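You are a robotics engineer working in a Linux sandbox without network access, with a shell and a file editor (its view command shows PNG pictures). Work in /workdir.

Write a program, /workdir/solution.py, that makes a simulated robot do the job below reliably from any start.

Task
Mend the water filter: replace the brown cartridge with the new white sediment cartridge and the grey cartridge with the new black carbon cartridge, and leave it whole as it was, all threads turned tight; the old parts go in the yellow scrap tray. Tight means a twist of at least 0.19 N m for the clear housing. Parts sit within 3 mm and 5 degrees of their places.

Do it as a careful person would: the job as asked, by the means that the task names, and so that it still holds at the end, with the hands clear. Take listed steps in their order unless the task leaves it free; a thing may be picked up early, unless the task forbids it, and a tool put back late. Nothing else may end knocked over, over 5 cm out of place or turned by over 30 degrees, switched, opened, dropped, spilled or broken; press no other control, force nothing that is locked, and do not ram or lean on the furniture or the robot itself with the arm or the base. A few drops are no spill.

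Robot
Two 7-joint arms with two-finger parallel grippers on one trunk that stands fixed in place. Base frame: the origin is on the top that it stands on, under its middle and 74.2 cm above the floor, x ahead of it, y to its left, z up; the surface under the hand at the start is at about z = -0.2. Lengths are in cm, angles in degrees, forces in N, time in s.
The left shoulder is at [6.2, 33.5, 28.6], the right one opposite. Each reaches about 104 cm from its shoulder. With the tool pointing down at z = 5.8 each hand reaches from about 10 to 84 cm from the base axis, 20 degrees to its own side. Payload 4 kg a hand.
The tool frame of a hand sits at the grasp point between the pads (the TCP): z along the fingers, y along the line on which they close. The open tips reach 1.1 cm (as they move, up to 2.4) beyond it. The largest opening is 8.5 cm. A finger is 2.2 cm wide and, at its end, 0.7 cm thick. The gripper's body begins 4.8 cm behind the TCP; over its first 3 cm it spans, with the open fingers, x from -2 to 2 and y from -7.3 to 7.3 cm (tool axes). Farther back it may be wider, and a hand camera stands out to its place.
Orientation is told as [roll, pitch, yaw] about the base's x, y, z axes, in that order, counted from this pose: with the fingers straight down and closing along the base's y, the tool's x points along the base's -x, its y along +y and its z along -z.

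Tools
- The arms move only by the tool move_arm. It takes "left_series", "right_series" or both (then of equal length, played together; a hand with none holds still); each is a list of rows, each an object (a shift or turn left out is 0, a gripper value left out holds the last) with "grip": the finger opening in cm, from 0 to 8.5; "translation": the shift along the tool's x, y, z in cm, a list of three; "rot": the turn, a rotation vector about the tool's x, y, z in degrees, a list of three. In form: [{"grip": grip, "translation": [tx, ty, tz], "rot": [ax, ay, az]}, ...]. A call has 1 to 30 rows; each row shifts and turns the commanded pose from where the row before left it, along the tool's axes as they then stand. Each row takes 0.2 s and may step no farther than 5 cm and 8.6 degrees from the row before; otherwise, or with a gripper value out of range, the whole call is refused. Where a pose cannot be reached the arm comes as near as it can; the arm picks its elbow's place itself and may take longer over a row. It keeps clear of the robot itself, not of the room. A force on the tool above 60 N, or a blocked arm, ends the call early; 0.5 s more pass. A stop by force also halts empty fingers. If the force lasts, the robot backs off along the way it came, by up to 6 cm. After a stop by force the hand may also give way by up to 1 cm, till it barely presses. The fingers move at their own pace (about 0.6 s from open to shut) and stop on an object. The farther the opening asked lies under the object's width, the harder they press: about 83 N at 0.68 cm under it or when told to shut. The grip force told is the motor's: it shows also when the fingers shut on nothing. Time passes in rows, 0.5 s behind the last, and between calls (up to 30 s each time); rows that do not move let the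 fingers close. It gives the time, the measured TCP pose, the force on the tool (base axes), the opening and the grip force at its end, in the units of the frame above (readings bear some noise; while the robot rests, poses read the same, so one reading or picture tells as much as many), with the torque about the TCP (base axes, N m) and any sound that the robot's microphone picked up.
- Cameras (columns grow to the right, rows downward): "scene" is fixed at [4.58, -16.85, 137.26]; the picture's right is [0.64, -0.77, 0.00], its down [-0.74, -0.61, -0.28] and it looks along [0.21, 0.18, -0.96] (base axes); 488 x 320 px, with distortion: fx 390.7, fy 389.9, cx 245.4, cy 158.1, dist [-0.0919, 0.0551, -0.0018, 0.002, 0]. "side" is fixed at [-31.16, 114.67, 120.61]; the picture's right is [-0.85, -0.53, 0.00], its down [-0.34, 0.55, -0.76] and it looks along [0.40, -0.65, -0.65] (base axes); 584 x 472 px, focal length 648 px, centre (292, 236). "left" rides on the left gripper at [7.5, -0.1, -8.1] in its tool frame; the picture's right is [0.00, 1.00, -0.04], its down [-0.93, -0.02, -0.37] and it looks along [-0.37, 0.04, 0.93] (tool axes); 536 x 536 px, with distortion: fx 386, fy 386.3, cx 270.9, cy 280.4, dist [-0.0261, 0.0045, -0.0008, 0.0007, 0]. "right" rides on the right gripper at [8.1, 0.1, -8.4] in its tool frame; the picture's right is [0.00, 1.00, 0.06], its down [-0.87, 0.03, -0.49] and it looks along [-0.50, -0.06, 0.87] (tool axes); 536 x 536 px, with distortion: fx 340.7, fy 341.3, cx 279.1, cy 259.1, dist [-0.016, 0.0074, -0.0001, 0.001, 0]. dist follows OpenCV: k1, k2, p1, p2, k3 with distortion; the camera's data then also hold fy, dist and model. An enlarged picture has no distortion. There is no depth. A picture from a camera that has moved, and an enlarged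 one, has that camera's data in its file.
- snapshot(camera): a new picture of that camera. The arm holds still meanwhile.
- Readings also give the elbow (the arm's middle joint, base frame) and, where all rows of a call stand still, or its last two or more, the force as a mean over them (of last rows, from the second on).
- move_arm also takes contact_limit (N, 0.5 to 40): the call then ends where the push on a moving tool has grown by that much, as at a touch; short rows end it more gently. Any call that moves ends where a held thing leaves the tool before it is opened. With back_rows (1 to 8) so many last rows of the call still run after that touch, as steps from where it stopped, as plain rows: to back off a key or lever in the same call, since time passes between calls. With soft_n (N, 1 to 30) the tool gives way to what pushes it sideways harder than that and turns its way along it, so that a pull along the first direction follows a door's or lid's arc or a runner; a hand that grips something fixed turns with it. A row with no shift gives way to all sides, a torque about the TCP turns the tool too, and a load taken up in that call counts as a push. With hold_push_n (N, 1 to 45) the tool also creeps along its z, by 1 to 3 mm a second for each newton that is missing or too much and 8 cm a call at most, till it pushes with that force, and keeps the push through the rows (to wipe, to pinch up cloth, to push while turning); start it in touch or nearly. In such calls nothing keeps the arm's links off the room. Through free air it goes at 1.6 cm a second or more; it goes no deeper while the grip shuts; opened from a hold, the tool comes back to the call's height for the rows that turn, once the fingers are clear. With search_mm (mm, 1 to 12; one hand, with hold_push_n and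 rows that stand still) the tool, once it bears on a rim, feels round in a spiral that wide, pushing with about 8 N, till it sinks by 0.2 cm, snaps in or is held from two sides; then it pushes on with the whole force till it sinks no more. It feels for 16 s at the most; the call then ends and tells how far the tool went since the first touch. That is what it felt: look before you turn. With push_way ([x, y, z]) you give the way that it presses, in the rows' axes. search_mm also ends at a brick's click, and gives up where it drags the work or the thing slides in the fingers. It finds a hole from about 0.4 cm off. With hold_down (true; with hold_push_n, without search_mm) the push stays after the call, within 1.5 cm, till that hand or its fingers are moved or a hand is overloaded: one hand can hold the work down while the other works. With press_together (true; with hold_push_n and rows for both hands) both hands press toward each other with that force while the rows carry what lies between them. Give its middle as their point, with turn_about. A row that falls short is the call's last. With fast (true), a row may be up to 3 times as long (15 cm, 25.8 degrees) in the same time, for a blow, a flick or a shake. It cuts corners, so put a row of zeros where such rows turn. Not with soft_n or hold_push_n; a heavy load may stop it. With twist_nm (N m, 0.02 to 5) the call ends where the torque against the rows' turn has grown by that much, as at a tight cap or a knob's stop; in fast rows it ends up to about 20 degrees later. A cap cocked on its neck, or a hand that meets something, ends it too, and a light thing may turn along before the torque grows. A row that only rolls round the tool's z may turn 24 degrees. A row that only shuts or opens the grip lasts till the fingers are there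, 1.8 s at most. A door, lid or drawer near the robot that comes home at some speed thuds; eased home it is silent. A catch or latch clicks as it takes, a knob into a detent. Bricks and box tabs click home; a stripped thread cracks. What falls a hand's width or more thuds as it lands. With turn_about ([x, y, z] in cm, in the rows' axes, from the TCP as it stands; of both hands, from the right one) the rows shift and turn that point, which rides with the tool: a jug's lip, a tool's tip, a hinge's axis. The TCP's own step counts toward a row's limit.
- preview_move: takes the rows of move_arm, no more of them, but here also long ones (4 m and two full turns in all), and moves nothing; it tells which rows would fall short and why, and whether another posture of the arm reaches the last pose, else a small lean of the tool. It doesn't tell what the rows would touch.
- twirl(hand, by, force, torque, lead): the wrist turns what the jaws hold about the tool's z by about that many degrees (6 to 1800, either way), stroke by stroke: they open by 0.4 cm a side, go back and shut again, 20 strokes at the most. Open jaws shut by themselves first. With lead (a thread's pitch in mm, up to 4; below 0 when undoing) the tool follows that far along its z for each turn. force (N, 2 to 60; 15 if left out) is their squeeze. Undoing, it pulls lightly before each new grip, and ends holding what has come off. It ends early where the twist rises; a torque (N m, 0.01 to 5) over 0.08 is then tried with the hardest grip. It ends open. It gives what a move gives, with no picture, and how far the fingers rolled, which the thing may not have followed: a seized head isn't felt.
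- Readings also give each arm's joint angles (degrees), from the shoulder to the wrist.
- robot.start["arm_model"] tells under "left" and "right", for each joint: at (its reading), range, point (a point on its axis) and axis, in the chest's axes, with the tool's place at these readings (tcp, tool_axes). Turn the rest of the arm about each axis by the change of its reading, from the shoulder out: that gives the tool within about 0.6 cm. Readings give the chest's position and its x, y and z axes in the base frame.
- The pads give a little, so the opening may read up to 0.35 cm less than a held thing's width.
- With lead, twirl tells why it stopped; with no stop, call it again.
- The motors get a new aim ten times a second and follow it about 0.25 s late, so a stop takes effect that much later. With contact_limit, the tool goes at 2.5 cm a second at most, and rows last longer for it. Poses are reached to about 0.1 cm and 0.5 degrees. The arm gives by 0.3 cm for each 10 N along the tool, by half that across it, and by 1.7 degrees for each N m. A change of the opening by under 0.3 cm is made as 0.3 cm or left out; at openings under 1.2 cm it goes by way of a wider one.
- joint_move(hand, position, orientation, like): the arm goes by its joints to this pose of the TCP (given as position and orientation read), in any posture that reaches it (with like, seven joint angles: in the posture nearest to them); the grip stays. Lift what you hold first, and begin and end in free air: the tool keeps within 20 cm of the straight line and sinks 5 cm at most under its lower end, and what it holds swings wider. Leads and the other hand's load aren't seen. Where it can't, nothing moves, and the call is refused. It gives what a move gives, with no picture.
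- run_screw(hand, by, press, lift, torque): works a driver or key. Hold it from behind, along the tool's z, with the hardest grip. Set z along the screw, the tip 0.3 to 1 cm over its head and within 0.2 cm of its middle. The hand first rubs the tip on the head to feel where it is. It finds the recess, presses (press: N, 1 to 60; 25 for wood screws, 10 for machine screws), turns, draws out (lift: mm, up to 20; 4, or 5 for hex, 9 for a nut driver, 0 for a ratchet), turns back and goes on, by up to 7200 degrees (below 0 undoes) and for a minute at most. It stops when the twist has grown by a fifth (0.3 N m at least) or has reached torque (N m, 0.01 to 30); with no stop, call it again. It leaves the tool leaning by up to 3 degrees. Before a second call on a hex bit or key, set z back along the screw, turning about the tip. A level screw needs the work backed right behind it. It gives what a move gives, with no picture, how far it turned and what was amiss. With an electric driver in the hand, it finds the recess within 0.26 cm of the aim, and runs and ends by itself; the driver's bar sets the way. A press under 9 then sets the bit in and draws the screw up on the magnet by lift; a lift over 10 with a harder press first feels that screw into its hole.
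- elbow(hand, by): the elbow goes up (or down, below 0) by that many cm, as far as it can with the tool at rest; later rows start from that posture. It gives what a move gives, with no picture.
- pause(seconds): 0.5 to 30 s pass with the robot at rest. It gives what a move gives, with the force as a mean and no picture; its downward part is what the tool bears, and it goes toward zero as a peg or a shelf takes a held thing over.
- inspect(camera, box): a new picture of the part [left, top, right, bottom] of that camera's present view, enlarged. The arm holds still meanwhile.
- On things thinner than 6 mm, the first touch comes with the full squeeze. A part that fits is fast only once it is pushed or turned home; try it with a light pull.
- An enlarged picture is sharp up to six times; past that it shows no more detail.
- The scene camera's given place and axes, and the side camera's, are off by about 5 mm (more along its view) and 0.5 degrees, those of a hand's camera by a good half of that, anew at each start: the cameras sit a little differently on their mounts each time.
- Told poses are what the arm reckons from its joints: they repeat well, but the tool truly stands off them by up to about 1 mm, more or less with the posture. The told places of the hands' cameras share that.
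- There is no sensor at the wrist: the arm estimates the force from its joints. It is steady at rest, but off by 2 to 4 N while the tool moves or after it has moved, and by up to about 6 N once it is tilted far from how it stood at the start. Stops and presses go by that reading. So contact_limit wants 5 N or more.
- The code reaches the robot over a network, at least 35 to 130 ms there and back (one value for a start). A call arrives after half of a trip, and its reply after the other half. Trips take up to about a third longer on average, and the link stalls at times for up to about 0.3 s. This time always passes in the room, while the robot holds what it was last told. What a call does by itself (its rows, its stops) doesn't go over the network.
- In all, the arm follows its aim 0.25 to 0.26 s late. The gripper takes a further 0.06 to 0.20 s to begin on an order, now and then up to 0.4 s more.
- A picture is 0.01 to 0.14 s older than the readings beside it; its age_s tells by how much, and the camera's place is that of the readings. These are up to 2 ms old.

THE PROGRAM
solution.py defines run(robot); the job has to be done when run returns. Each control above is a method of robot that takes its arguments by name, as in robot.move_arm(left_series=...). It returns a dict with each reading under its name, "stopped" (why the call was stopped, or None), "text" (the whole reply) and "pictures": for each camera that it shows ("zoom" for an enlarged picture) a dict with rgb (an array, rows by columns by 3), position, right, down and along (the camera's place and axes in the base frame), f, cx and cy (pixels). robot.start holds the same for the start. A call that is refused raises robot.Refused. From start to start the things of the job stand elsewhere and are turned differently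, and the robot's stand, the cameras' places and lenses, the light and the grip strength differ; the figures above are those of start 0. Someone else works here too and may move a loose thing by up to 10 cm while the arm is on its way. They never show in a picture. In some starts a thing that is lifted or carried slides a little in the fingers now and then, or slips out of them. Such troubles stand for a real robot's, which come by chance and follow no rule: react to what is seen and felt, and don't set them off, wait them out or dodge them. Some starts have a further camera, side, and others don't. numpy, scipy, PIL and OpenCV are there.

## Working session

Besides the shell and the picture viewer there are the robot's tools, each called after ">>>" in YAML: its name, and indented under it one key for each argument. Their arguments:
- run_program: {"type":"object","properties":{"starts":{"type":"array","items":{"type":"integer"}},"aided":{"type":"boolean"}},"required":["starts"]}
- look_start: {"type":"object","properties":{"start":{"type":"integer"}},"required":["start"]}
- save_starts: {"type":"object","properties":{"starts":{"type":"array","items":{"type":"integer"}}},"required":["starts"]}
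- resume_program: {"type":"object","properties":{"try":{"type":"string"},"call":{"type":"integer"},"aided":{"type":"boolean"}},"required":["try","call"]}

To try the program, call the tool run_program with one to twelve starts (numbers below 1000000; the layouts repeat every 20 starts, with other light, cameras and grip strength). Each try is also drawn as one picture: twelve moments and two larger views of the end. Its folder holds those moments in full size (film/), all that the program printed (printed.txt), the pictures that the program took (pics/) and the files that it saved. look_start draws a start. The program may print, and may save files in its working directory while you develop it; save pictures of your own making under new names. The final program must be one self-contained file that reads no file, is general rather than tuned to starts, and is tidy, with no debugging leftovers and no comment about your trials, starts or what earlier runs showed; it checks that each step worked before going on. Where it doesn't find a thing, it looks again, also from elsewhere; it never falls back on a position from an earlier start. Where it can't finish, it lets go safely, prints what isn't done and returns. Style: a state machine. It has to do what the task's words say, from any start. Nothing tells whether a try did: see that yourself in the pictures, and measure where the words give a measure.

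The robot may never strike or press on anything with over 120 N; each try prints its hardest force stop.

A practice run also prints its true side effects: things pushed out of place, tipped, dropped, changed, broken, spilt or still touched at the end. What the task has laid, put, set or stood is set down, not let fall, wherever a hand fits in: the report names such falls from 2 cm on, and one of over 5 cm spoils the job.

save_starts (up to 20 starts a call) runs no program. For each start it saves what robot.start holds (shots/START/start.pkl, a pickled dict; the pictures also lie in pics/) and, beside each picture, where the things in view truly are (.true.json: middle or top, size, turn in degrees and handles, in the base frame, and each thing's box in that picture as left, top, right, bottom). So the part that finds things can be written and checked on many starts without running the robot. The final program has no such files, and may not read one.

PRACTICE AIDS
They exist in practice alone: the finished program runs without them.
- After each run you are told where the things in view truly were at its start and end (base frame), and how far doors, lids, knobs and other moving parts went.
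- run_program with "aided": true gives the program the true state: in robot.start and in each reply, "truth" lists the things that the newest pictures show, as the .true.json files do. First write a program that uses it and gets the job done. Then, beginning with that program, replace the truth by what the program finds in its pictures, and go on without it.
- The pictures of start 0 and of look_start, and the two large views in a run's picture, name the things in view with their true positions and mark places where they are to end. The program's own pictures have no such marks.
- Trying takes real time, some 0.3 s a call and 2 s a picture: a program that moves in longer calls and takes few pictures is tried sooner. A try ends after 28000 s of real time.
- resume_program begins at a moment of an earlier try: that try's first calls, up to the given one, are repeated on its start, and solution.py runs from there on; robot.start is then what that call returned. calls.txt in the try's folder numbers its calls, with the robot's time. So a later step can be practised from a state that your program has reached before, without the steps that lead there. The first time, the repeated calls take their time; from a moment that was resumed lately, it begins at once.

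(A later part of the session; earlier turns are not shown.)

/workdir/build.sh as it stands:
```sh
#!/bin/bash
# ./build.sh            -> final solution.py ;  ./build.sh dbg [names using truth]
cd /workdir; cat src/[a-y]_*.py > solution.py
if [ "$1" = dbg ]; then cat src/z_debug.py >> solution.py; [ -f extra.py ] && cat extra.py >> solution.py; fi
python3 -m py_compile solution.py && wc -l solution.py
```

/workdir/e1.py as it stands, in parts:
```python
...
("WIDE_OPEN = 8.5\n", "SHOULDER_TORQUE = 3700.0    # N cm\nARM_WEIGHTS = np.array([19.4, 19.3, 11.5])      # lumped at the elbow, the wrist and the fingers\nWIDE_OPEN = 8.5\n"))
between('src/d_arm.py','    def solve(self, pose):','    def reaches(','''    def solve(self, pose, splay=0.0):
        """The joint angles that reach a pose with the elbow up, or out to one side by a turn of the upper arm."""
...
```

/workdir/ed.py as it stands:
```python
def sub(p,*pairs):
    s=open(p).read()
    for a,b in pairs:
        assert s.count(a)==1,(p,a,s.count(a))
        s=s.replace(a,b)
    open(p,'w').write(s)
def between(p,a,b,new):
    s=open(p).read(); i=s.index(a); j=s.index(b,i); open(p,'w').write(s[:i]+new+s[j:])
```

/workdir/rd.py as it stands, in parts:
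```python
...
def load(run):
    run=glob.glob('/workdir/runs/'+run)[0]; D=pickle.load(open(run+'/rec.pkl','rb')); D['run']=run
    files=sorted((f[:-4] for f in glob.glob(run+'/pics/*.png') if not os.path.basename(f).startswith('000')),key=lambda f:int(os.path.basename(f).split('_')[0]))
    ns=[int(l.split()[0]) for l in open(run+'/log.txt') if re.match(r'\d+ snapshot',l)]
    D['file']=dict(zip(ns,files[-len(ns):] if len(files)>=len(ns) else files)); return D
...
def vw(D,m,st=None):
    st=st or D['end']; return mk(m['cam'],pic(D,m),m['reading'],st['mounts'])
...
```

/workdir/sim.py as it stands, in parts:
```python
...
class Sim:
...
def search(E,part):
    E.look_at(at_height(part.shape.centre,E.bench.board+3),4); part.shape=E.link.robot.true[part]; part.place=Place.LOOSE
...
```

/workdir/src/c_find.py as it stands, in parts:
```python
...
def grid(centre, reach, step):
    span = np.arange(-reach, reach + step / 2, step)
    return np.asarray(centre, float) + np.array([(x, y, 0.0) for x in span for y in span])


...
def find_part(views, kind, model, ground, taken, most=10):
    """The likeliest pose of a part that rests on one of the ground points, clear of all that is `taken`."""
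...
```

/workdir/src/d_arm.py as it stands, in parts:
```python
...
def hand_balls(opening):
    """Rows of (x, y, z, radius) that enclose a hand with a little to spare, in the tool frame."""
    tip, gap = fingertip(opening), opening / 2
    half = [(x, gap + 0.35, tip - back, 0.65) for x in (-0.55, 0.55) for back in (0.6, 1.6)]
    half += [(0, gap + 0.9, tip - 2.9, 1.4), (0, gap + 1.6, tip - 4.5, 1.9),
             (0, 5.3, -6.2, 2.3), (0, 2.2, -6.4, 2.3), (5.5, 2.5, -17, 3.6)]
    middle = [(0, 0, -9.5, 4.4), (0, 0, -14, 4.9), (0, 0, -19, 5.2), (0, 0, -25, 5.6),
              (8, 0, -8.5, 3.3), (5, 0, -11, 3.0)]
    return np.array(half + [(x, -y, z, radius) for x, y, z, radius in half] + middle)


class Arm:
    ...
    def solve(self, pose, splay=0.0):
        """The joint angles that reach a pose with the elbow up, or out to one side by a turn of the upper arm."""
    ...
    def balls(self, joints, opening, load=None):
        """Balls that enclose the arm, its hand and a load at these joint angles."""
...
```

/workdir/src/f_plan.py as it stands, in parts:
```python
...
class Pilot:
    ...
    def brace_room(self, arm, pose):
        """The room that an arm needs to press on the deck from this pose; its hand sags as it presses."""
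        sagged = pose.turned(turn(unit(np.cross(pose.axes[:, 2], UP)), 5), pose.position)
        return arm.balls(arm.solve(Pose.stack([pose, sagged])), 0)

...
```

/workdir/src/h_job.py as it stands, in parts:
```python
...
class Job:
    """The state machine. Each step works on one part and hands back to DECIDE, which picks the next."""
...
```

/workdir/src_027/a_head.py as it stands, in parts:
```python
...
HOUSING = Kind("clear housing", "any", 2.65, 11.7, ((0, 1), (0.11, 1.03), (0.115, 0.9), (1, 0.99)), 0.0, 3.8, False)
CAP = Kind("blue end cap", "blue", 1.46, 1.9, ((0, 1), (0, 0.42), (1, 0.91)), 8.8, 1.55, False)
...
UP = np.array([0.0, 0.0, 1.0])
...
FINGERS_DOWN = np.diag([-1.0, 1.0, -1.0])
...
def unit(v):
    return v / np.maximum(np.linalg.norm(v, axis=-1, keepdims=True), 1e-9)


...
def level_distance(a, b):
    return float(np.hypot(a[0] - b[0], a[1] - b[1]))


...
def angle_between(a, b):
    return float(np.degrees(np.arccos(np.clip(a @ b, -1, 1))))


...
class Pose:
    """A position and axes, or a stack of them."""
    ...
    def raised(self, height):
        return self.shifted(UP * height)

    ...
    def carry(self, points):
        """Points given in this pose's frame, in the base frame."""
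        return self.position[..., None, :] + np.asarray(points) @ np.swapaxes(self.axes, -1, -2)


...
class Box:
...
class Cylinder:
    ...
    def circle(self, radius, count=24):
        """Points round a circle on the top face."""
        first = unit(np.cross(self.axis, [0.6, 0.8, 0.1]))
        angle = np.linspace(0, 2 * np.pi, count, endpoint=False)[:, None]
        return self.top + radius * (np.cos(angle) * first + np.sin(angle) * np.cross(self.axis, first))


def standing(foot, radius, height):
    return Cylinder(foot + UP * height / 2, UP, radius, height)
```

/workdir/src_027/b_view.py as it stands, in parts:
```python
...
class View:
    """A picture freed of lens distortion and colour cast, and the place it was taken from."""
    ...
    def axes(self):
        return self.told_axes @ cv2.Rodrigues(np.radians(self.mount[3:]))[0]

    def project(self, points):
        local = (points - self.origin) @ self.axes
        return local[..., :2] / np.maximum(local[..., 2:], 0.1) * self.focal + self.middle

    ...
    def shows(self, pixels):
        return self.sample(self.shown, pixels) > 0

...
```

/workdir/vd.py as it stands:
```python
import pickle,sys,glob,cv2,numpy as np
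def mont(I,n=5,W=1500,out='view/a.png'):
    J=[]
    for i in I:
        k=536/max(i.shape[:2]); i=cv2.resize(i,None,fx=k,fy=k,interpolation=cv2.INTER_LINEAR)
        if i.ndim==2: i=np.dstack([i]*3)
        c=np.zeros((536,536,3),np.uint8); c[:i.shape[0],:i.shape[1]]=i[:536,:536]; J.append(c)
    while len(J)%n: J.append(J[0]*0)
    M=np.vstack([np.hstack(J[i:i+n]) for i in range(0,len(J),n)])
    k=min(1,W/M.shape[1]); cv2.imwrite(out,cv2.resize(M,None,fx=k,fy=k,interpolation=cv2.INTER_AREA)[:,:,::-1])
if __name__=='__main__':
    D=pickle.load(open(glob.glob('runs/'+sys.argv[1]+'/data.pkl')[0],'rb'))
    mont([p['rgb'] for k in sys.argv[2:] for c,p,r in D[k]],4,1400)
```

```bash
cd /workdir && cp solution.py solution_final_027.py && ./build.sh dbg && cat mont.py | head -30 && sed -n 440,515p runs/027_start1030/calls.txt | tr '\n' ';' | cut -c1-2000
```

```text
2280 solution.py
import pickle,sys,numpy as np,cv2
cam=sys.argv[1]; ims=[]
for s in map(int,sys.argv[3:]):
    d=pickle.load(open(f'shots/{s}/start.pkl','rb'))
    im=d['pictures'][cam]['rgb'].copy()
    print(s,im.shape)
    c=np.zeros((360,520,3),np.uint8) if cam=='scene' else np.zeros((540,540,3),np.uint8)
    k=min(c.shape[0]/im.shape[0],c.shape[1]/im.shape[1],1)
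    if k<1: im=cv2.resize(im,None,fx=k,fy=k)
    c[:im.shape[0],:im.shape[1]]=im
    cv2.putText(c,str(s),(5,25),0,0.9,(255,0,0),2)
    ims.append(c)
n=3
while len(ims)%n: ims.append(ims[0]*0)
M=np.vstack([np.hstack(ims[i:i+n]) for i in range(0,len(ims),n)])
cv2.imwrite(sys.argv[2],M[:,:,::-1])
440 1000.8 s move_arm;441 1001.8 s move_arm;442 1002.9 s move_arm;443 1004.1 s move_arm;444 1005.0 s move_arm;445 1008.5 s joint_move;446 1008.6 s snapshot;447 1014.4 s joint_move;448 1021.1 s move_arm;449 1022.6 s move_arm;450 1022.6 s snapshot;451 1024.4 s move_arm;452 1025.9 s move_arm;453 1026.6 s move_arm;454 1028.4 s move_arm;455 1029.7 s move_arm;456 1032.3 s move_arm;457 1032.3 s snapshot;458 1036.1 s joint_move;459 1036.1 s snapshot;460 1042.0 s joint_move;461 1042.0 s snapshot;462 1043.2 s move_arm;463 1044.8 s move_arm;464 1047.5 s move_arm;465 1048.3 s move_arm;466 1049.8 s move_arm;467 1051.3 s move_arm;468 1053.4 s move_arm;469 1054.8 s move_arm;470 1056.1 s move_arm;471 1057.2 s move_arm;472 1058.0 s move_arm;473 1063.7 s joint_move;474 1063.8 s snapshot;475 1069.5 s joint_move;476 1070.3 s move_arm;477 1070.3 s snapshot;478 1071.4 s move_arm;479 1072.9 s move_arm;480 1073.9 s move_arm;481 1074.8 s move_arm;482 1075.8 s move_arm;483 1076.8 s move_arm;484 1077.7 s move_arm;485 1078.6 s move_arm;486 1079.6 s move_arm;487 1080.5 s move_arm;488 1081.5 s move_arm;489 1082.4 s move_arm;490 1083.4 s move_arm;491 1084.5 s move_arm;492 1085.9 s move_arm;493 1086.9 s move_arm;494 1092.5 s joint_move;495 1092.5 s snapshot;496 1098.3 s joint_move;497 1101.1 s move_arm;498 1101.1 s snapshot;499 1102.2 s move_arm;500 1105.2 s move_arm;501 1106.3 s move_arm;502 1108.8 s move_arm;503 1108.9 s snapshot;504 1111.4 s joint_move;505 1112.6 s move_arm;506 1115.7 s joint_move;507 1118.6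 s joint_move;508 1118.7 s snapshot;509 1121.3 s joint_move;510 1121.3 s snapshot;511 1123.4 s move_arm;512 1127.0 s joint_move;513 1133.6 s move_arm;514 1136.3 s move_arm;515 1139.6 s joint_move;
```

>>> run_program:
  starts: [1030,1038]
  aided: true

```text
start 1030: the program ran to its end; ended at 1417 s after 602 calls; force stops 0; side effects: none; picture: runs/028_start1030/film.png
truly, at the start (base frame, cm): white sediment cartridge middle [19.8, -2.6, 4.8], turned -137.0 degrees; black carbon cartridge middle [23.1, 11.6, 4.8], turned 44.0 degrees; blue end cap middle [42.9, 4.1, 14.1], turned 3.0 degrees; clear housing middle [42.9, 4.1, 10.0], turned 3.0 degrees; blue end cap middle [53.3, 4.8, 14.1], turned 3.0 degrees; clear housing middle [53.3, 4.8, 10.0], turned 3.0 degrees; brown cartridge middle [42.9, 4.1, 8.6], turned 3.0 degrees; grey cartridge middle [53.3, 4.8, 8.6], turned 3.0 degrees; scrap top [75.5, -3.6, 0.7], turned -22.0 degrees; water filter leaflet middle [51.5, 24.5, 12.5], turned -8.0 degrees; water filter base middle [49.2, 4.5, 7.3], turned 3.0 degrees; grey board middle [49.9, -1.9, -0.2], turned -7.0 degrees
truly, at the end (base frame, cm): white sediment cartridge middle [42.9, 4.2, 8.6], turned -166.0 degrees; black carbon cartridge middle [53.5, 5.0, 8.6], turned 7.0 degrees; blue end cap middle [43.0, 4.2, 14.1], turned -130.0 degrees; clear housing middle [43.0, 4.2, 10.0], turned 62.0 degrees; blue end cap middle [53.4, 4.9, 14.1], turned -24.0 degrees; clear housing middle [53.4, 4.9, 10.0], turned -92.0 degrees; brown cartridge middle [71.2, -5.3, 5.2], turned 19.0 degrees; grey cartridge middle [73.7, 0.7, 5.2], turned -44.0 degrees; scrap top [75.6, -3.6, 0.7], turned -22.0 degrees; water filter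 leaflet middle [51.5, 24.5, 12.5], turned -8.0 degrees; water filter base middle [49.3, 4.6, 7.3], turned 3.0 degrees
The filter has its new cartridges and is closed tight; the old ones are in the tray.
real 2531 calls 602

start 1038: the program ran to its end; ended at 1463 s after 591 calls; force stops 0; side effects: none; picture: runs/028_start1038/film.png
truly, at the start (base frame, cm): white sediment cartridge middle [42.4, 29.3, 5.7], turned -113.0 degrees; black carbon cartridge middle [34.0, 42.8, 4.7], turned 18.0 degrees; blue end cap middle [37.9, 7.2, 16.0], turned -98.0 degrees; clear housing middle [37.9, 7.2, 11.6], turned -98.0 degrees; blue end cap middle [36.3, -4.2, 16.0], turned -98.0 degrees; clear housing middle [36.3, -4.2, 11.8], turned 151.0 degrees; brown cartridge middle [37.9, 7.2, 9.9], turned -98.0 degrees; grey cartridge middle [36.3, -4.2, 9.9], turned -98.0 degrees; scrap top [29.6, -23.7, 1.1], turned 88.0 degrees; water filter base middle [36.9, 0.3, 8.6], turned -98.0 degrees; water filter leaflet middle [56.5, -0.3, 13.0], turned -93.0 degrees; grey board middle [30.5, 2.1, 0.2], turned -92.0 degrees; yellow scrap tray middle [29.6, -23.7, 1.9], turned 88.0 degrees
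truly, at the end (base frame, cm): white sediment cartridge middle [38.4, 7.4, 9.9], turned -157.0 degrees; black carbon cartridge middle [36.6, -4.1, 9.9], turned -50.0 degrees; blue end cap middle [38.2, 7.5, 16.0], turned -167.0 degrees; clear housing middle [38.2, 7.5, 11.6], turned 10.0 degrees; blue end cap middle [36.6, -4.0, 16.0], turned -162.0 degrees; clear housing middle [36.6, -4.0, 11.6], turned -22.0 degrees; brown cartridge middle [26.1, -20.4, 6.1], turned -138.0 degrees; grey cartridge middle [33.0, -26.5, 6.1], turned 166.0 degrees; scrap top [29.8, -23.5, 1.1], turned 88.0 degrees
The filter has its new cartridges and is closed tight; the old ones are in the tray.
real 2415 calls 591
```

```bash
cd /workdir && python3 - <<'EOF'
import glob,json,numpy as np,os
fs=sorted(glob.glob('runs/027_start1030/pics/*.json'))
for f in fs:
    n=int(os.path.basename(f)[:3])
    if 385<n<505:
        d=json.load(open(f)); print(os.path.basename(f),np.round(d['position'],1),np.round(d['along'],2),d.get('t'))
print(d.keys())
EOF
sed -n 372,460p runs/027_start1030/calls.txt | sed 's/ s move_arm/m/;s/ s joint_move/J/;s/ s snapshot/S/' | tr '\n' ';'
```

```text
386_right.json [58.8 -1.9 34.5] [-0.23  0.31 -0.92] None
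388_right.json [59.1 11.2 34.6] [-0.27 -0.28 -0.92] None
400_right.json [32.  -0.9 30.5] [-0.18 -0.34 -0.92] None
404_right.json [ 32.9 -15.7  15.3] [-0.21  0.32 -0.92] None
408_right.json [ 33.  -15.6  32. ] [-0.21  0.32 -0.92] None
410_right.json [ 25.5 -26.7  28.6] [ 0.1   0.67 -0.73] None
412_right.json [32.  -0.9 32. ] [-0.18 -0.34 -0.92] None
414_right.json [24.4  9.3 28.6] [ 0.13 -0.66 -0.74] None
420_left.json [28.4 -6.4 30.5] [-0.28  0.36 -0.89] None
424_left.json [16.2 -5.2 15.3] [ 0.41  0.21 -0.89] None
433_right.json [24.8  7.6 30.5] [-0.1  -0.37 -0.92] None
438_right.json [14.5 -3.1 15.3] [ 0.37  0.09 -0.92] None
447_left.json [23.4 -8.7 30.6] [ 0.02  0.46 -0.89] None
452_left.json [15.5  2.8 15.3] [ 0.39 -0.25 -0.89] None
458_left.json [15.4  2.8 30.7] [ 0.38 -0.25 -0.89] None
460_left.json [51.   3.3 30.8] [-0.45  0.11 -0.89] None
462_left.json [40.8 -3.5 30.8] [ 0.19  0.42 -0.89] None
475_left.json [37.6 -2.  30.5] [ 0.34  0.3  -0.89] None
478_left.json [49.6 -0.2 30.1] [-0.36  0.29 -0.89] None
498_left.json [71.4  3.  30.4] [-0.44 -0.15 -0.89] None
502_left.json [66.5 -8.3 15.4] [-0.08  0.45 -0.89] None
dict_keys(['position', 'right', 'down', 'along', 'f', 'cx', 'cy', 'fy', 'dist', 'model', 'age_s'])
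372 863.4J;373 870.0m;374 870.7m;375 870.8S;376 871.8m;377 873.7m;378 875.4m;379 878.1m;380 882.9J;381 884.1m;382 887.9J;383 890.7J;384 890.8S;385 897.6J;386 904.1m;387 904.9m;388 904.9S;389 906.0m;390 908.0m;391 909.8m;392 912.3m;393 916.6J;394 921.0J;395 921.7m;396 924.2J;397 924.3S;398 925.9J;399 932.1J;400 938.6m;401 939.4m;402 939.4S;403 940.6m;404 942.3m;405 943.5m;406 946.2m;407 946.2S;408 955.8J;409 955.9S;410 961.7J;411 961.8S;412 963.0m;413 964.5m;414 967.3m;415 968.0m;416 969.5m;417 971.0m;418 973.1m;419 974.5m;420 976.4m;421 978.1m;422 978.8m;423 980.9J;424 981.0S;425 986.8J;426 987.5m;427 987.6S;428 988.5m;429 989.3m;430 991.0m;431 992.0m;432 993.0m;433 994.1m;434 995.1m;435 996.1m;436 997.0m;437 998.0m;438 998.9m;439 999.9m;440 1000.8m;441 1001.8m;442 1002.9m;443 1004.1m;444 1005.0m;445 1008.5J;446 1008.6S;447 1014.4J;448 1021.1m;449 1022.6m;450 1022.6S;451 1024.4m;452 1025.9m;453 1026.6m;454 1028.4m;455 1029.7m;456 1032.3m;457 1032.3S;458 1036.1J;459 1036.1S;460 1042.0J;
```

```bash
cd /workdir && python3 - <<'EOF'
import cv2,numpy as np
p='runs/027_start1030/pics/'
a=[cv2.imread(p+n+'.png') for n in ('412_right','424_left','438_right','452_left')]
cv2.imwrite('view/c1030.png',np.vstack([np.hstack(a[:2]),np.hstack(a[2:])]))
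EOF
```

```text
(no output)
```

View /workdir/view/c1030.png

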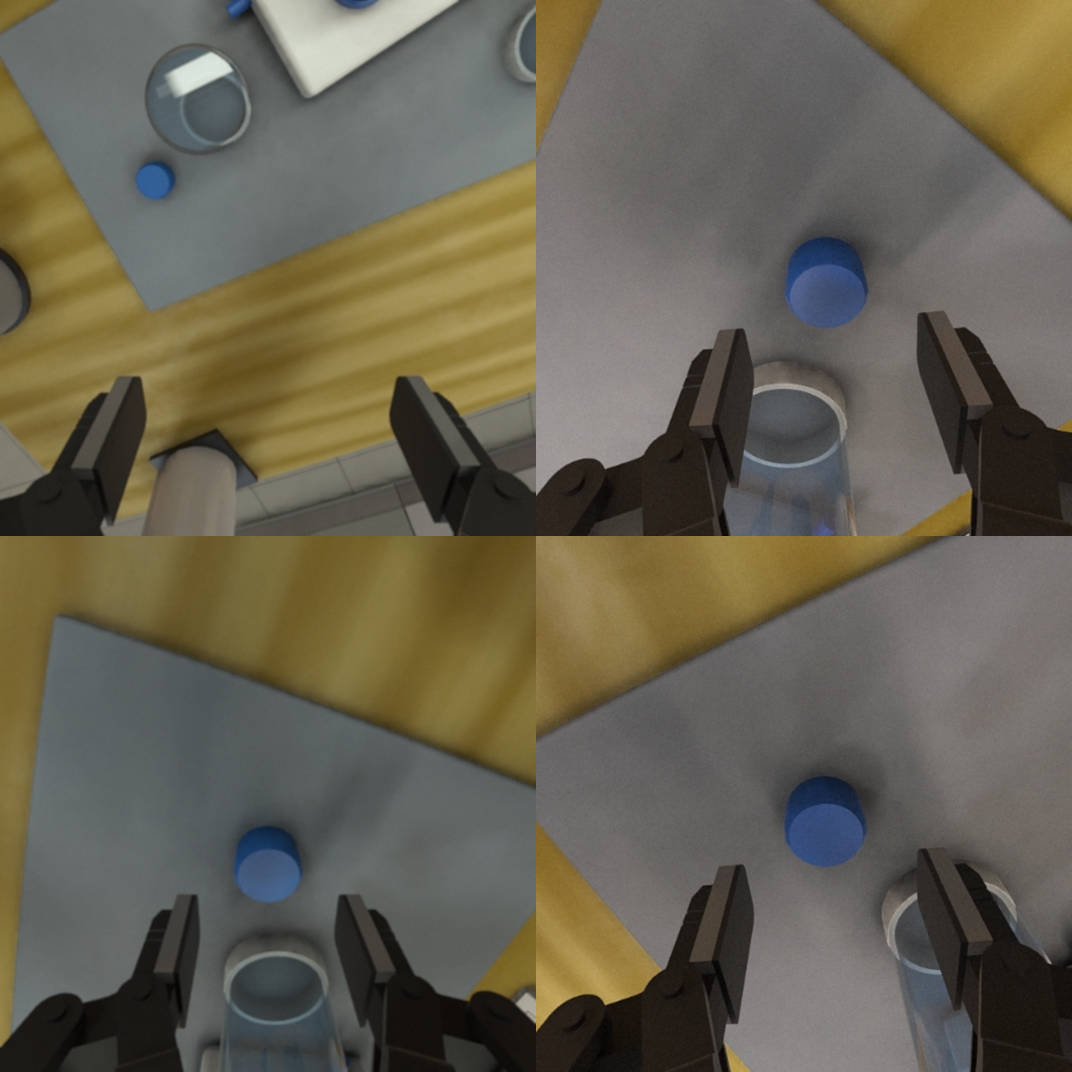

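```bash
cd /workdir && cat rd.py | head -40; cat > t32.py <<'EOF'
from rd import *
def V(n):
    p='/workdir/runs/027_start1030/pics/'+n; d=json.load(open(p+'.json')); d['rgb']=cv2.imread(p+'.png')[...,::-1]; return View(d)
vs=[V(n) for n in('408_right','410_right','412_right','414_right','433_right')]
sc=1.02
for vs in (vs,[V(n) for n in('447_left','452_left','458_left')]):
  out=[]
  for k in (CAP,HOUSING):
    m=standing(np.array([25,0,.2]),k.radius*sc,k.height*sc)
    s,sh=find_part(vs,k,m,grid([25,0,.2],10,.6),[Box(UP*-60,np.eye(3),(9,9,9))]); print(k.name,s,sh.centre); out.append(sh.centre)
  print(level_distance(*out))
EOF
python3 t32.py
```

```text
from dev import *
import json,os,re
from PIL import Image
def load(run):
    run=glob.glob('/workdir/runs/'+run)[0]; D=pickle.load(open(run+'/rec.pkl','rb')); D['run']=run
    files=sorted((f[:-4] for f in glob.glob(run+'/pics/*.png') if not os.path.basename(f).startswith('000')),key=lambda f:int(os.path.basename(f).split('_')[0]))
    ns=[int(l.split()[0]) for l in open(run+'/log.txt') if re.match(r'\d+ snapshot',l)]
    D['file']=dict(zip(ns,files[-len(ns):] if len(files)>=len(ns) else files)); return D
def pic(D,m):
    b=D['file'][m['n']]; assert b.endswith(m['cam']),(b,m['cam']); p=json.load(open(b+'.json')); p['rgb']=np.array(Image.open(b+'.png').convert('RGB')); return p
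def vw(D,m,st=None):
    st=st or D['end']; return mk(m['cam'],pic(D,m),m['reading'],st['mounts'])
KINDS=[HOUSING,CAP,BROWN,WHITE,HOUSING,CAP,GREY,BLACK]
def tshape(m,kind,near,s):
    c=tt(m['truth'],kind.name)
    if not c: return None
    t=min(c,key=lambda t:np.linalg.norm(np.array(t['centre'])-near))
    sh=Cylinder(np.array(t['centre'],float),UP if t['tilt']<45 else -UP if t['tilt']>135 else heading(t['yaw']+90),kind.radius*s,kind.height*s); sh.tilt=t['tilt']; return sh
def cyl(d): return None if d is None else Cylinder(d['centre'],d['axis'],d['radius'],d['height'])
import dev
SC={}
_fit,_ref=dev.fit_curves,dev.refine
def _f(*a):
    r=_fit(*a); SC['sup']=round(r[1],2); return r
def _r(*a):
    r=_ref(*a); SC['score']=round(r[0],2); SC.setdefault('all',[]).append(r); return r
dev.fit_curves,dev.refine=_f,_r
def shp(d): return Box(**d) if 'size' in d else cyl(d)
def bench(st):
    b=Bench(); b.scale=st['scale']; b.deck=Pose(**st['deck']); b.tray=Box(**st['tray']); b.tray.size=np.array(b.tray.size); b.fixtures=[shp(f) for f in st['fixtures']]; b.spots=st['spots']
    for p,(pl,sh) in zip(b.parts,st['parts']): p.place=Place[pl]; p.shape=cyl(sh)
    return b
def views(D,r):
    out=[]
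    for m in r['views']:
        v=vw(D,m,r['state']); L=r['state']['loads'].get(m['cam'])
        if L and KINDS[L[0]] is not HOUSING and r['what']!='load': v=v.without([cyl(L[1]).out_of(v.pose)],0.3)
        out.append(v)
    return out
class FakeRobot:
blue end cap 0.364779910568063 [22.95 -0.79  1.62]
clear housing 0.3299798912955003 [30.19  1.27  6.24]
7.53153668310354
blue end cap 0.3754282202658812 [22.77 -0.66  1.9 ]
clear housing 0.3396980475491379 [30.01  1.56  6.76]
7.568618178996825
```

```bash
cd /workdir && cat dev.py | head -40; cat > t33.py <<'EOF'
from rd import *
# find pictures that show the other hand side-on and near
c=[]
for run in sorted(glob.glob('/workdir/runs/02[348]_*')):
    if not os.path.exists(run+'/rec.pkl'): continue
    D=load(os.path.basename(run))
    for m in D['views']:
        if m['cam'] not in('left','right') or m['n'] not in D['file']: continue
        o='right' if m['cam']=='left' else 'left'; r=m['reading']
        P=Pose(np.array(r[o+'_position']),Rotation.from_euler('xyz',r[o+'_orientation'],degrees=True).as_matrix()@FINGERS_DOWN)
        d=json.load(open(D['file'][m['n']]+'.json')); q=P.carry([(0,0,-9)])[0]-d['position']; dist=np.linalg.norm(q)
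        if angle_between(unit(q),np.array(d['along']))<30: c.append((abs(unit(q)@P.axes[:,1])-dist/300,dist,D['file'][m['n']],P,r[o+'_width']))
c.sort(key=lambda x:-x[0]); ims=[]
for s,dist,f,P,w in c[:8:2]:
    print(round(s,2),round(dist),f); d=json.load(open(f+'.json')); d['rgb']=cv2.imread(f+'.png')[...,::-1]; v=View(d); I=np.clip(255*(v.rgb/255)**.6,0,255).astype(np.uint8)[...,::-1].copy()
    for b in hand_balls(w):
        p=P.carry([b[:3]])[0]; cv2.circle(I,v.project(p).astype(int).tolist(),int(b[3]*v.focal[0]/((p-v.origin)@v.axes[:,2])),(0,255,0),1)
    ims.append(cv2.resize(I,(536,536)))
cv2.imwrite('view/hand33.png',np.vstack([np.hstack(ims[:2]),np.hstack(ims[2:4])]))
EOF
python3 t33.py
```

```text
import glob,pickle,time,sys
import numpy as np
np.set_printoptions(precision=2,suppress=True,linewidth=200)
for f in sorted(glob.glob('/workdir/src/[a-y]_*.py')): exec(compile(open(f).read(),f,'exec'))
from vd import mont
def tt(T,name):
    if isinstance(T,dict): T=T['things']
    return [t for t in T if t['name']==name]
def mk(c,p,r,mounts):
    v=View(p,mounts.get(c))
    if c in('left','right'):
        R=Rotation.from_euler('xyz',r[c+'_orientation'],degrees=True).as_matrix()@FINGERS_DOWN
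        v.pose=Pose(np.array(r[c+'_position']),R); v.hide_fingers(v.pose,r[c+'_width'])
    return v
def img(v): return np.clip((v.rgb-8)*(0.6+0.4*v.shown[...,None])+np.array([40,0,0])*(1-v.shown[...,None]),0,255).astype(np.uint8)
def crop(v,curves,pad=25,size=400,base=None):
    P=[v.project(c) for c in curves]; A=np.concatenate(P); c=(A.min(0)+A.max(0))/2; h=np.ptp(A,axis=0).max()/2+pad; k=size/2/h
    M=np.array([[k,0,size/2-k*c[0]],[0,k,size/2-k*c[1]]]); I=cv2.warpAffine(img(v) if base is None else base,M,(size,size),flags=cv2.INTER_CUBIC)
    for p,col in zip(P,[(255,0,0),(0,255,0),(255,255,0),(255,0,255)]*3):
        for q in p: cv2.circle(I,tuple(np.round(M@[*q,1]).astype(int).tolist()),1,col,-1)
    return I
def why(J,arm,poses,opening,obst,rises=(0,),top=3):
    for r in rises:
        q=arm.solve(poses.raised(r)); B=arm.balls(q,opening)
        G=np.array([(s.distance(B.centres)-B.radii) for s in obst]); m=G.min((0,2))-10*~arm.reaches(q)
        for i in np.argsort(-m)[:top]:
            o,k=np.unravel_index(np.argmin(G[:,i]),G[:,i].shape)
            print('   ',arm.side,'rise',r,q[i].round(),arm.reaches(q[i]),'gap %.2f'%G[o,i,k],type(obst[o]).__name__,getattr(obst[o],'centre',''),'ball',k)
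0.92 24 /workdir/runs/024_start233/pics/223_left
0.92 24 /workdir/runs/023_start223/pics/215_right
0.91 26 /workdir/runs/023_start222/pics/222_right
0.91 26 /workdir/runs/028_start1038/pics/272_right
```

View /workdir/view/hand33.png

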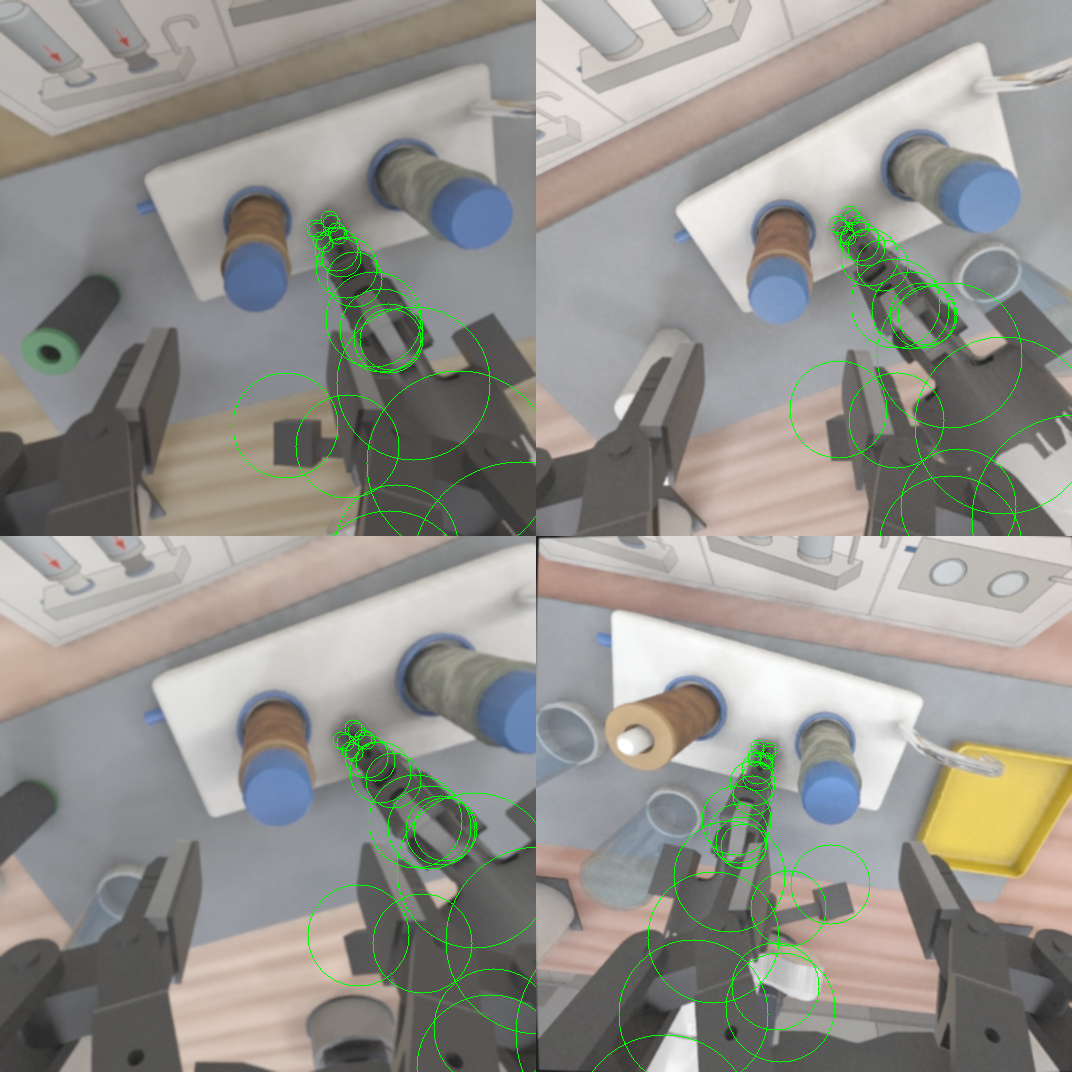

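```bash
cd /workdir && cat > t34.py <<'EOF'
from rd import *
if not os.path.exists('/tmp/c34.pkl'):
  c=[]
  for run in sorted(glob.glob('/workdir/runs/02[348]_*')):
    if not os.path.exists(run+'/rec.pkl'): continue
    D=load(os.path.basename(run))
    for m in D['views']:
        if m['cam'] not in('left','right') or m['n'] not in D['file']: continue
        o='right' if m['cam']=='left' else 'left'; r=m['reading']
        P=Pose(np.array(r[o+'_position']),Rotation.from_euler('xyz',r[o+'_orientation'],degrees=True).as_matrix()@FINGERS_DOWN)
        d=json.load(open(D['file'][m['n']]+'.json')); q=P.carry([(-5,0,-10)])[0]-d['position']; dist=np.linalg.norm(q)
        if angle_between(unit(q),np.array(d['along']))<42 and dist<60:
            v=vw(D,m); vis=v.shows(v.project(P.carry(list(product((-6,-4),(-1.5,1.5),(-12,-8)))))).mean()
            if vis>.8: c.append((-unit(q)@P.axes,dist,D['file'][m['n']],P.position,P.axes,r[o+'_width'],D['end']['mounts'][m['cam']]))
  pickle.dump(c,open('/tmp/c34.pkl','wb'))
c=pickle.load(open('/tmp/c34.pkl','rb')); print(len(c)); ims=[]
B=eval(sys.argv[1])
for cam in('left','right'):
  for want in((0,1,0),(0,-1,0),(-1,0,0)):
    e,dist,f,p,A,w,mt=max((x for x in c if x[2].endswith(cam)),key=lambda x:x[0]@want-x[1]/200); P=Pose(p,A)
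    print(e,round(dist),f); d=json.load(open(f+'.json')); d['rgb']=cv2.imread(f+'.png')[...,::-1]; v=View(d,mt); I=np.clip(255*(v.rgb/255)**.55,0,255).astype(np.uint8)[...,::-1].copy()
    cc=v.project(P.carry([(-4,0,-10)])[0]); k=200/(9*v.focal[0]/dist); M=np.array([[k,0,200-k*cc[0]],[0,k,200-k*cc[1]]]); I=cv2.warpAffine(I,M,(400,400),flags=cv2.INTER_CUBIC)
    C=np.array(list(product(*B)))
    for a,b in combinations(C,2):
        if (a!=b).sum()==1: u=[(M@[*x,1]).astype(int).tolist() for x in v.project(P.carry([a,b]))]; cv2.line(I,*u,(0,255,0),1)
    ims.append(I)
cv2.imwrite('view/hand34.png',np.vstack([np.hstack(ims[:3]),np.hstack(ims[3:])]))
EOF
python3 t34.py "((-6,-3),(-1.5,1.5),(-12,-8))"
```

```text
205
[0.18 0.98 0.02] 24 /workdir/runs/024_start233/pics/223_left
[-0.07 -0.99 -0.08] 22 /workdir/runs/023_start232/pics/229_left
[-0.82 -0.22 -0.53] 24 /workdir/runs/023_start230/pics/587_left
[-0.08  1.   -0.03] 22 /workdir/runs/023_start220/pics/263_right
[-0.29 -0.96  0.08] 22 /workdir/runs/024_start233/pics/099_right
[-0.7  0.6 -0.4] 18 /workdir/runs/024_start239/pics/155_right
```

View /workdir/view/hand34.png

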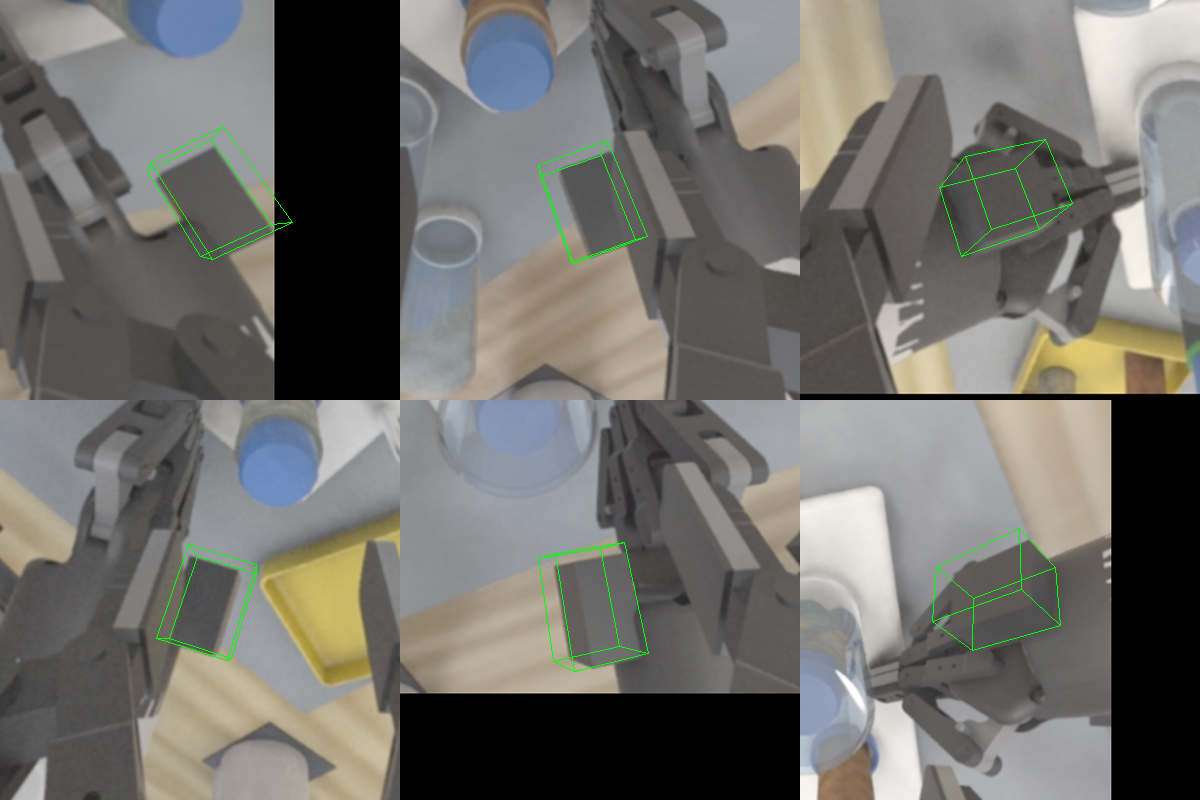

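```bash
cd /workdir && python3 - <<'EOF'
from ed import *
sub('src/d_arm.py',("""(0, 2.2, -6.4, 2.3), (5.5, 2.5, -17, 3.6)]
""","""(0, 2.2, -6.4, 2.3), (5.5, 2.5, -17, 3.6),
             (-4.6, 0.7, -9.2, 1.6), (-4.6, 0.7, -11, 1.6)]
"""))
EOF
for r in 024_start231 023_start226 019_start216; do echo $r; grep -n "60 N\|above 60\|force on" runs/$r/log.txt | cut -c1-260 | head -3; done; grep -n "hold_push" runs/024_start231/log.txt | cut -c1-200 | tail -6
```

```text
024_start231
124:114 t291 move_ r 23 {'contact_l': 6.0} [48.42, -40.99, 11.34] [0.2, 0.1, 179.9] F [-1.2, 0.4, 0.9] Tz 0.14 w 6.15 g 84 j3 0 j7 10 stopped in row 12 (right hand): the force on the tool changed by as much as was asked; the commanded pose now lies on the row'
125:115 t293 move_ r 6 {'contact_l': 6.0} [48.41, -40.97, 11.34] [0.2, 0.2, 179.9] F [-1.0, 0.4, 0.7] Tz 0.11 w 6.15 g 83 j3 0 j7 10 stopped in row 4 (right hand): the force on the tool changed by as much as was asked; the commanded pose now lies on the row's 
174:160 t383 move_ r 22 {'contact_l': 6.0} [34.43, -46.97, 11.33] [0.0, 0.4, 135.1] F [-0.2, 0.0, 1.5] Tz 0.05 w 6.12 g 81 j3 9 j7 -13 stopped in row 12 (right hand): the force on the tool changed by as much as was asked; the commanded pose now lies on the row
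023_start226
86:77 t222 move_ l 22 {'contact_l': 6.0} [43.28, 29.8, 7.17] [-0.1, 59.5, 59.7] F [0.9, 1.5, -0.6] Tz 0.35 w 3.65 g 61 j3 -3 j7 158 stopped in row 12 (left hand): the force on the tool changed by as much as was asked; the commanded pose now lies on the row's l
87:78 t223 move_ l 6 {'contact_l': 6.0} [43.27, 29.81, 7.17] [-0.1, 59.5, 59.7] F [0.8, 2.2, 0.4] Tz 0.4 w 3.65 g 62 j3 -3 j7 158 stopped in row 4 (left hand): the force on the tool changed by as much as was asked; the commanded pose now lies on the row's line
150:136 t362 move_ l 22 {'contact_l': 6.0} [36.65, 39.68, 10.29] [0.0, -0.3, -164.9] F [1.5, 0.8, -0.6] Tz 0.21 w 5.48 g 56 j3 13 j7 6 stopped in row 13 (left hand): the force on the tool changed by as much as was asked; the commanded pose now lies on the row'
019_start216
124:114 t287 move_ r 21 {'contact_l': 6.0} [47.21, -45.65, 9.57] [-0.1, 0.4, 150.3] F [0.8, 0.1, -0.1] Tz 0.04 w 5.69 g 48 j3 1 j7 -12 stopped in row 12 (right hand): the force on the tool changed by as much as was asked; the commanded pose now lies on the row
125:115 t289 move_ r 7 {'contact_l': 6.0} [47.21, -45.63, 9.57] [-0.1, 0.4, 150.3] F [1.0, 0.1, -0.3] Tz 0.01 w 5.69 g 48 j3 1 j7 -12 stopped in row 5 (right hand): the force on the tool changed by as much as was asked; the commanded pose now lies on the row's
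176:162 t380 move_ r 22 {'contact_l': 6.0} [37.18, -54.7, 9.96] [-0.1, 0.0, 150.0] F [0.4, 0.5, 0.1] Tz 0.05 w 5.6 g 46 j3 1 j7 6 stopped in row 12 (right hand): the force on the tool changed by as much as was asked; the commanded pose now lies on the row's li
434:378 t870 move_ r 8 {'hold_push': 15} [39.44, 0.66, 18.26] [-0.1, 0.4, -135.2] F [-3.8, -3.5, 15.6] Tz 0.1 w 3.36 g 83 j3 -1 j7 -1  
495:431 t968 move_ r 8 {'hold_push': 15} [37.3, -10.89, 18.43] [-0.2, 0.0, -150.1] F [-3.6, -1.1, 14.3] Tz -0.03 w 3.36 g 76 j3 0 j7 -5  
546:476 t1058 move_ l 11 {'hold_push': 30.0} [33.65, -3.64, 7.05] [-52.2, -13.1, 52.2] F [-1.1, 4.4, 30.4] Tz 0.06 w 0.0 g 66 j3 -8 j7 -78  
561:488 t1100 move_ r 4 {'hold_push': 8, 'search_mm': 4} [39.37, 0.78, 16.83] [0.0, -0.2, -59.8] F [-1.7, -0.7, 8.0] Tz -0.06 w 6.03 g 88 j3 -34 j7 56  ['the right tool went since the first touch: [-0
623:543 t1264 move_ r 4 {'hold_push': 8, 'search_mm': 4} [37.34, -10.99, 16.93] [-0.1, 0.3, -24.7] F [-0.5, 1.1, 2.1] Tz 0.11 w 6.15 g 81 j3 -18 j7 112 stopped in row 4 (right hand): it sank and bears
689:597 t1401 move_ l 11 {'hold_push': 30.0} [37.68, -5.01, 7.22] [43.4, -11.3, -73.3] F [-1.6, 1.2, 30.2] Tz 0.0 w 0.0 g 69 j3 5 j7 106  ['stops so far: 1, the hardest at 60 N']
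```

```bash
cd /workdir && for r in 024_start231 023_start226 019_start216; do echo $r; grep -m1 -B3 "stops so far" runs/$r/log.txt | cut -c1-230; done; python3 - <<'EOF'
from sim import *
s=Sim(31,0); J=Job(s); L,R=J.arms
def P(p,o): return Pose(np.array(p),Rotation.from_euler('xyz',o,degrees=True).as_matrix()@FINGERS_DOWN)
H=L.balls(L.solve(P([33.65,-3.64,7.05],[-52.2,-13.1,52.2]),-8),0)
for yaw in range(-25,-175,-12):
    B=R.balls(R.solve(P([37.34,-10.99,16.6],[0,0,yaw])),6.1); G=cdist(B.centres,H.centres)-B.radii[:,None]-H.radii; i,j=np.unravel_index(G.argmin(),G.shape); print(yaw,round(G.min(),1),i,j,end=' | ')
EOF
```

```text
024_start231
550 t1286 move_ r 1  [37.49, -11.05, 17.0] [-0.1, -0.1, -24.5] F [-1.7, -2.5, 1.8] Tz -0.15 w 6.12 g 79 j3 -19 j7 112  
551 t1293 move_ r 30 {'twist_nm': 0.5} [37.43, -11.12, 16.93] [-0.1, 0.1, -84.6] F [-4.5, -1.9, 1.0] Tz 0.17 w 6.12 g 80 j3 -6 j7 58  
552 t1300 move_ r 30 {'twist_nm': 0.5} [37.37, -11.09, 16.88] [-0.2, 0.1, -144.4] F [-4.8, -1.6, 2.3] Tz -0.06 w 6.12 g 79 j3 9 j7 5  
553 t1303 move_ r 12 {'twist_nm': 0.5} [38.18, -11.03, 16.95] [1.4, -0.7, -167.2] F [14.1, 1.5, 1.7] Tz -0.13 w 6.21 g 84 j3 14 j7 -16 stopped in row 12 (left hand): the force on the tool passed its limit at 60 N (the readings are
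023_start226
  SEE load blue end cap 0.37 moved [-0.   -0.   -0.35] 0.0 ERR (array([0.01, 0.05, 0.05]), 0)
260 t633 move_ r 30 {'contact_l': 6.0} [25.61, -3.36, 7.93] [0.2, 0.3, -134.9] F [0.3, -0.3, 1.9] Tz 0.22 w 3.04 g 51 j3 -2 j7 -14  
261 t636 move_ r 7 {'contact_l': 6.0} [25.61, -3.36, 4.5] [0.2, 0.2, -134.9] F [1.0, -0.6, 1.2] Tz 0.08 w 3.04 g 52 j3 -2 j7 -14  
262 t639 move_ r 22 {'contact_l': 6.0} [25.74, -3.28, 3.3] [-0.1, 0.3, -134.9] F [0.3, 0.5, -0.9] Tz 0.07 w 3.04 g 52 j3 -2 j7 -14 stopped in row 13 (right hand): the force on the tool passed its limit at 60 N (the readings are fr
019_start216
283 t655 move_ r 7 {'contact_l': 6.0} [30.35, -37.54, 8.33] [0.0, 0.2, 90.0] F [-0.5, 0.1, -1.7] Tz 0.19 w 3.73 g 50 j3 1 j7 -79  
284 t658 move_ r 24 {'contact_l': 6.0} [30.38, -37.54, 7.2] [0.0, 0.2, 90.0] F [-0.3, 0.7, -0.9] Tz 0.12 w 3.73 g 52 j3 1 j7 -79 stopped in row 10 (right hand): the force on the tool changed by as much as was asked; the commanded 
285 t659 move_ r 7 {'contact_l': 6.0} [30.42, -37.54, 7.2] [0.0, 0.2, 90.0] F [-0.1, 0.6, -0.7] Tz 0.1 w 3.73 g 51 j3 1 j7 -79 stopped in row 4 (right hand): the force on the tool changed by as much as was asked; the commanded pos
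286 t660 move_ r 1  [30.43, -37.47, 7.29] [0.0, 0.2, 90.0] F [-0.3, 0.1, -1.5] Tz -0.1 w 5.11 g 0 j3 1 j7 -79 stopped in row 1 (right hand): the force on the tool passed its limit at 60 N (the readings are from after the stop); th
-25 5.0 2 17 | -37 4.9 26 17 | -49 4.7 26 17 | -61 4.9 26 17 | -73 4.9 13 17 | -85 4.3 13 17 | -97 3.7 13 17 | -109 3.0 16 17 | -121 2.5 16 17 | -133 2.2 16 17 | -145 2.2 16 17 | -157 2.5 16 17 | -169 3.0 16 17 | 
```

```bash
cd /workdir && cat > t35.py <<'EOF'
from sim import *
s=Sim(31,0); J=Job(s)
def parse(l):
    v=re.findall(r'\[([-\d., e]+)\]',l); p,o=(np.array(eval(x)) for x in v[:2]); j3=float(re.search(r'j3 (-?\d+)',l).group(1))
    return Pose(p,Rotation.from_euler('xyz',o,degrees=True).as_matrix()@FINGERS_DOWN),j3
rows=[]
for run in sorted(glob.glob('runs/02[348]_*')):
    L=open(run+'/log.txt').read().splitlines()
    for i,l in enumerate(L):
        if "{'hold_push': 30.0}" in l:
            a=J.arms[l.split()[3]=='r']; (P0,j0),(P1,j1)=parse(L[i-1]),parse(l); P0=P0.raised(-1.2)
            ax=unit(np.cross(P0.axes[:,2],UP)); rv=Rotation.from_matrix(P1.axes@P0.axes.T).as_rotvec(degrees=True)
            room=J.pilot.brace_room(a,P0); B=a.balls(a.solve(P1,j1*a.sign),0); out=(cdist(B.centres,room.centres.reshape(-1,3))+B.radii[:,None]-np.tile(room.radii,len(room.centres))).min(1)
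            rows.append([*(P1.position-P0.position)@np.array([ax,np.cross(UP,ax),UP]).T,rv@ax,rv@np.cross(UP,ax),rv[2],j0,j1,out[:-10].max(),out[-10:].max()])
            if run.endswith('38') or run.endswith('34'): print(run,a.side,np.round(rows[-1],1))
R=np.array(rows); print(len(R)); print('side fwd up | sag roll yaw | j3 before, after | hand out, links out')
for q in(0,10,50,90,100): print(q,np.percentile(R,q,axis=0).round(1))
EOF
python3 t35.py
```

```text
runs/024_start234 right [-0.1  0.  -0.3  0.4 -2.4 -0.  -1.  -2.   1.   1.3]
runs/024_start234 right [-0.1 -0.  -0.3  1.9 -1.9  0.4 -1.  -1.   1.3  1.5]
runs/024_start234 right [-0.1 -0.2 -0.1  1.7 -1.8 -0.1 -1.  -1.   1.2  1.4]
runs/024_start238 right [ 0.1 -0.1 -0.1  3.6  2.  -0.4 -6.  -7.   0.7  3.7]
runs/024_start238 right [ 0.  -0.1 -0.1  3.7  1.3 -0.1 -6.  -7.   0.5  3.6]
runs/024_start238 right [ 0.1 -0.1 -0.1  3.7  2.  -0.8 -6.  -8.   0.5  3.9]
runs/024_start238 left [ 0.  -0.1 -0.4  4.   0.3  0.4  0.  -1.   0.4  0.5]
runs/024_start238 left [ 0.1 -0.  -0.2  1.8  1.7  0.3  5.   5.   1.2  1.4]
runs/024_start238 left [ 0.1 -0.1 -0.1  1.8  1.  -0.1  2.   3.   1.   1.3]
runs/028_start1038 right [-0.  -0.1  0.   1.6  0.9 -0.1 -6.  -7.   0.8  2.7]
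runs/028_start1038 right [ 0.1 -0.1 -0.1  4.1  3.   1.2 -6.  -8.   1.3  4.7]
runs/028_start1038 right [-0.  -0.1 -0.   2.1  1.2 -0.2 -6.  -7.   1.   2.9]
59
side fwd up | sag roll yaw | j3 before, after | hand out, links out
0 [ -0.2  -0.2  -0.4  -0.   -2.9  -1.5 -14.  -15.    0.2   0.4]
10 [-0.1 -0.2 -0.3  1.6 -2.4 -0.6 -6.  -7.2  0.5  0.9]
50 [ 0.  -0.1 -0.1  2.5  0.3 -0.1  0.   0.   1.   1.4]
90 [ 0.1 -0.  -0.   4.1  2.4  0.6  2.   2.2  1.3  3.9]
100 [0.2 0.1 0.1 4.9 4.2 1.5 8.  9.  1.7 6.5]
```

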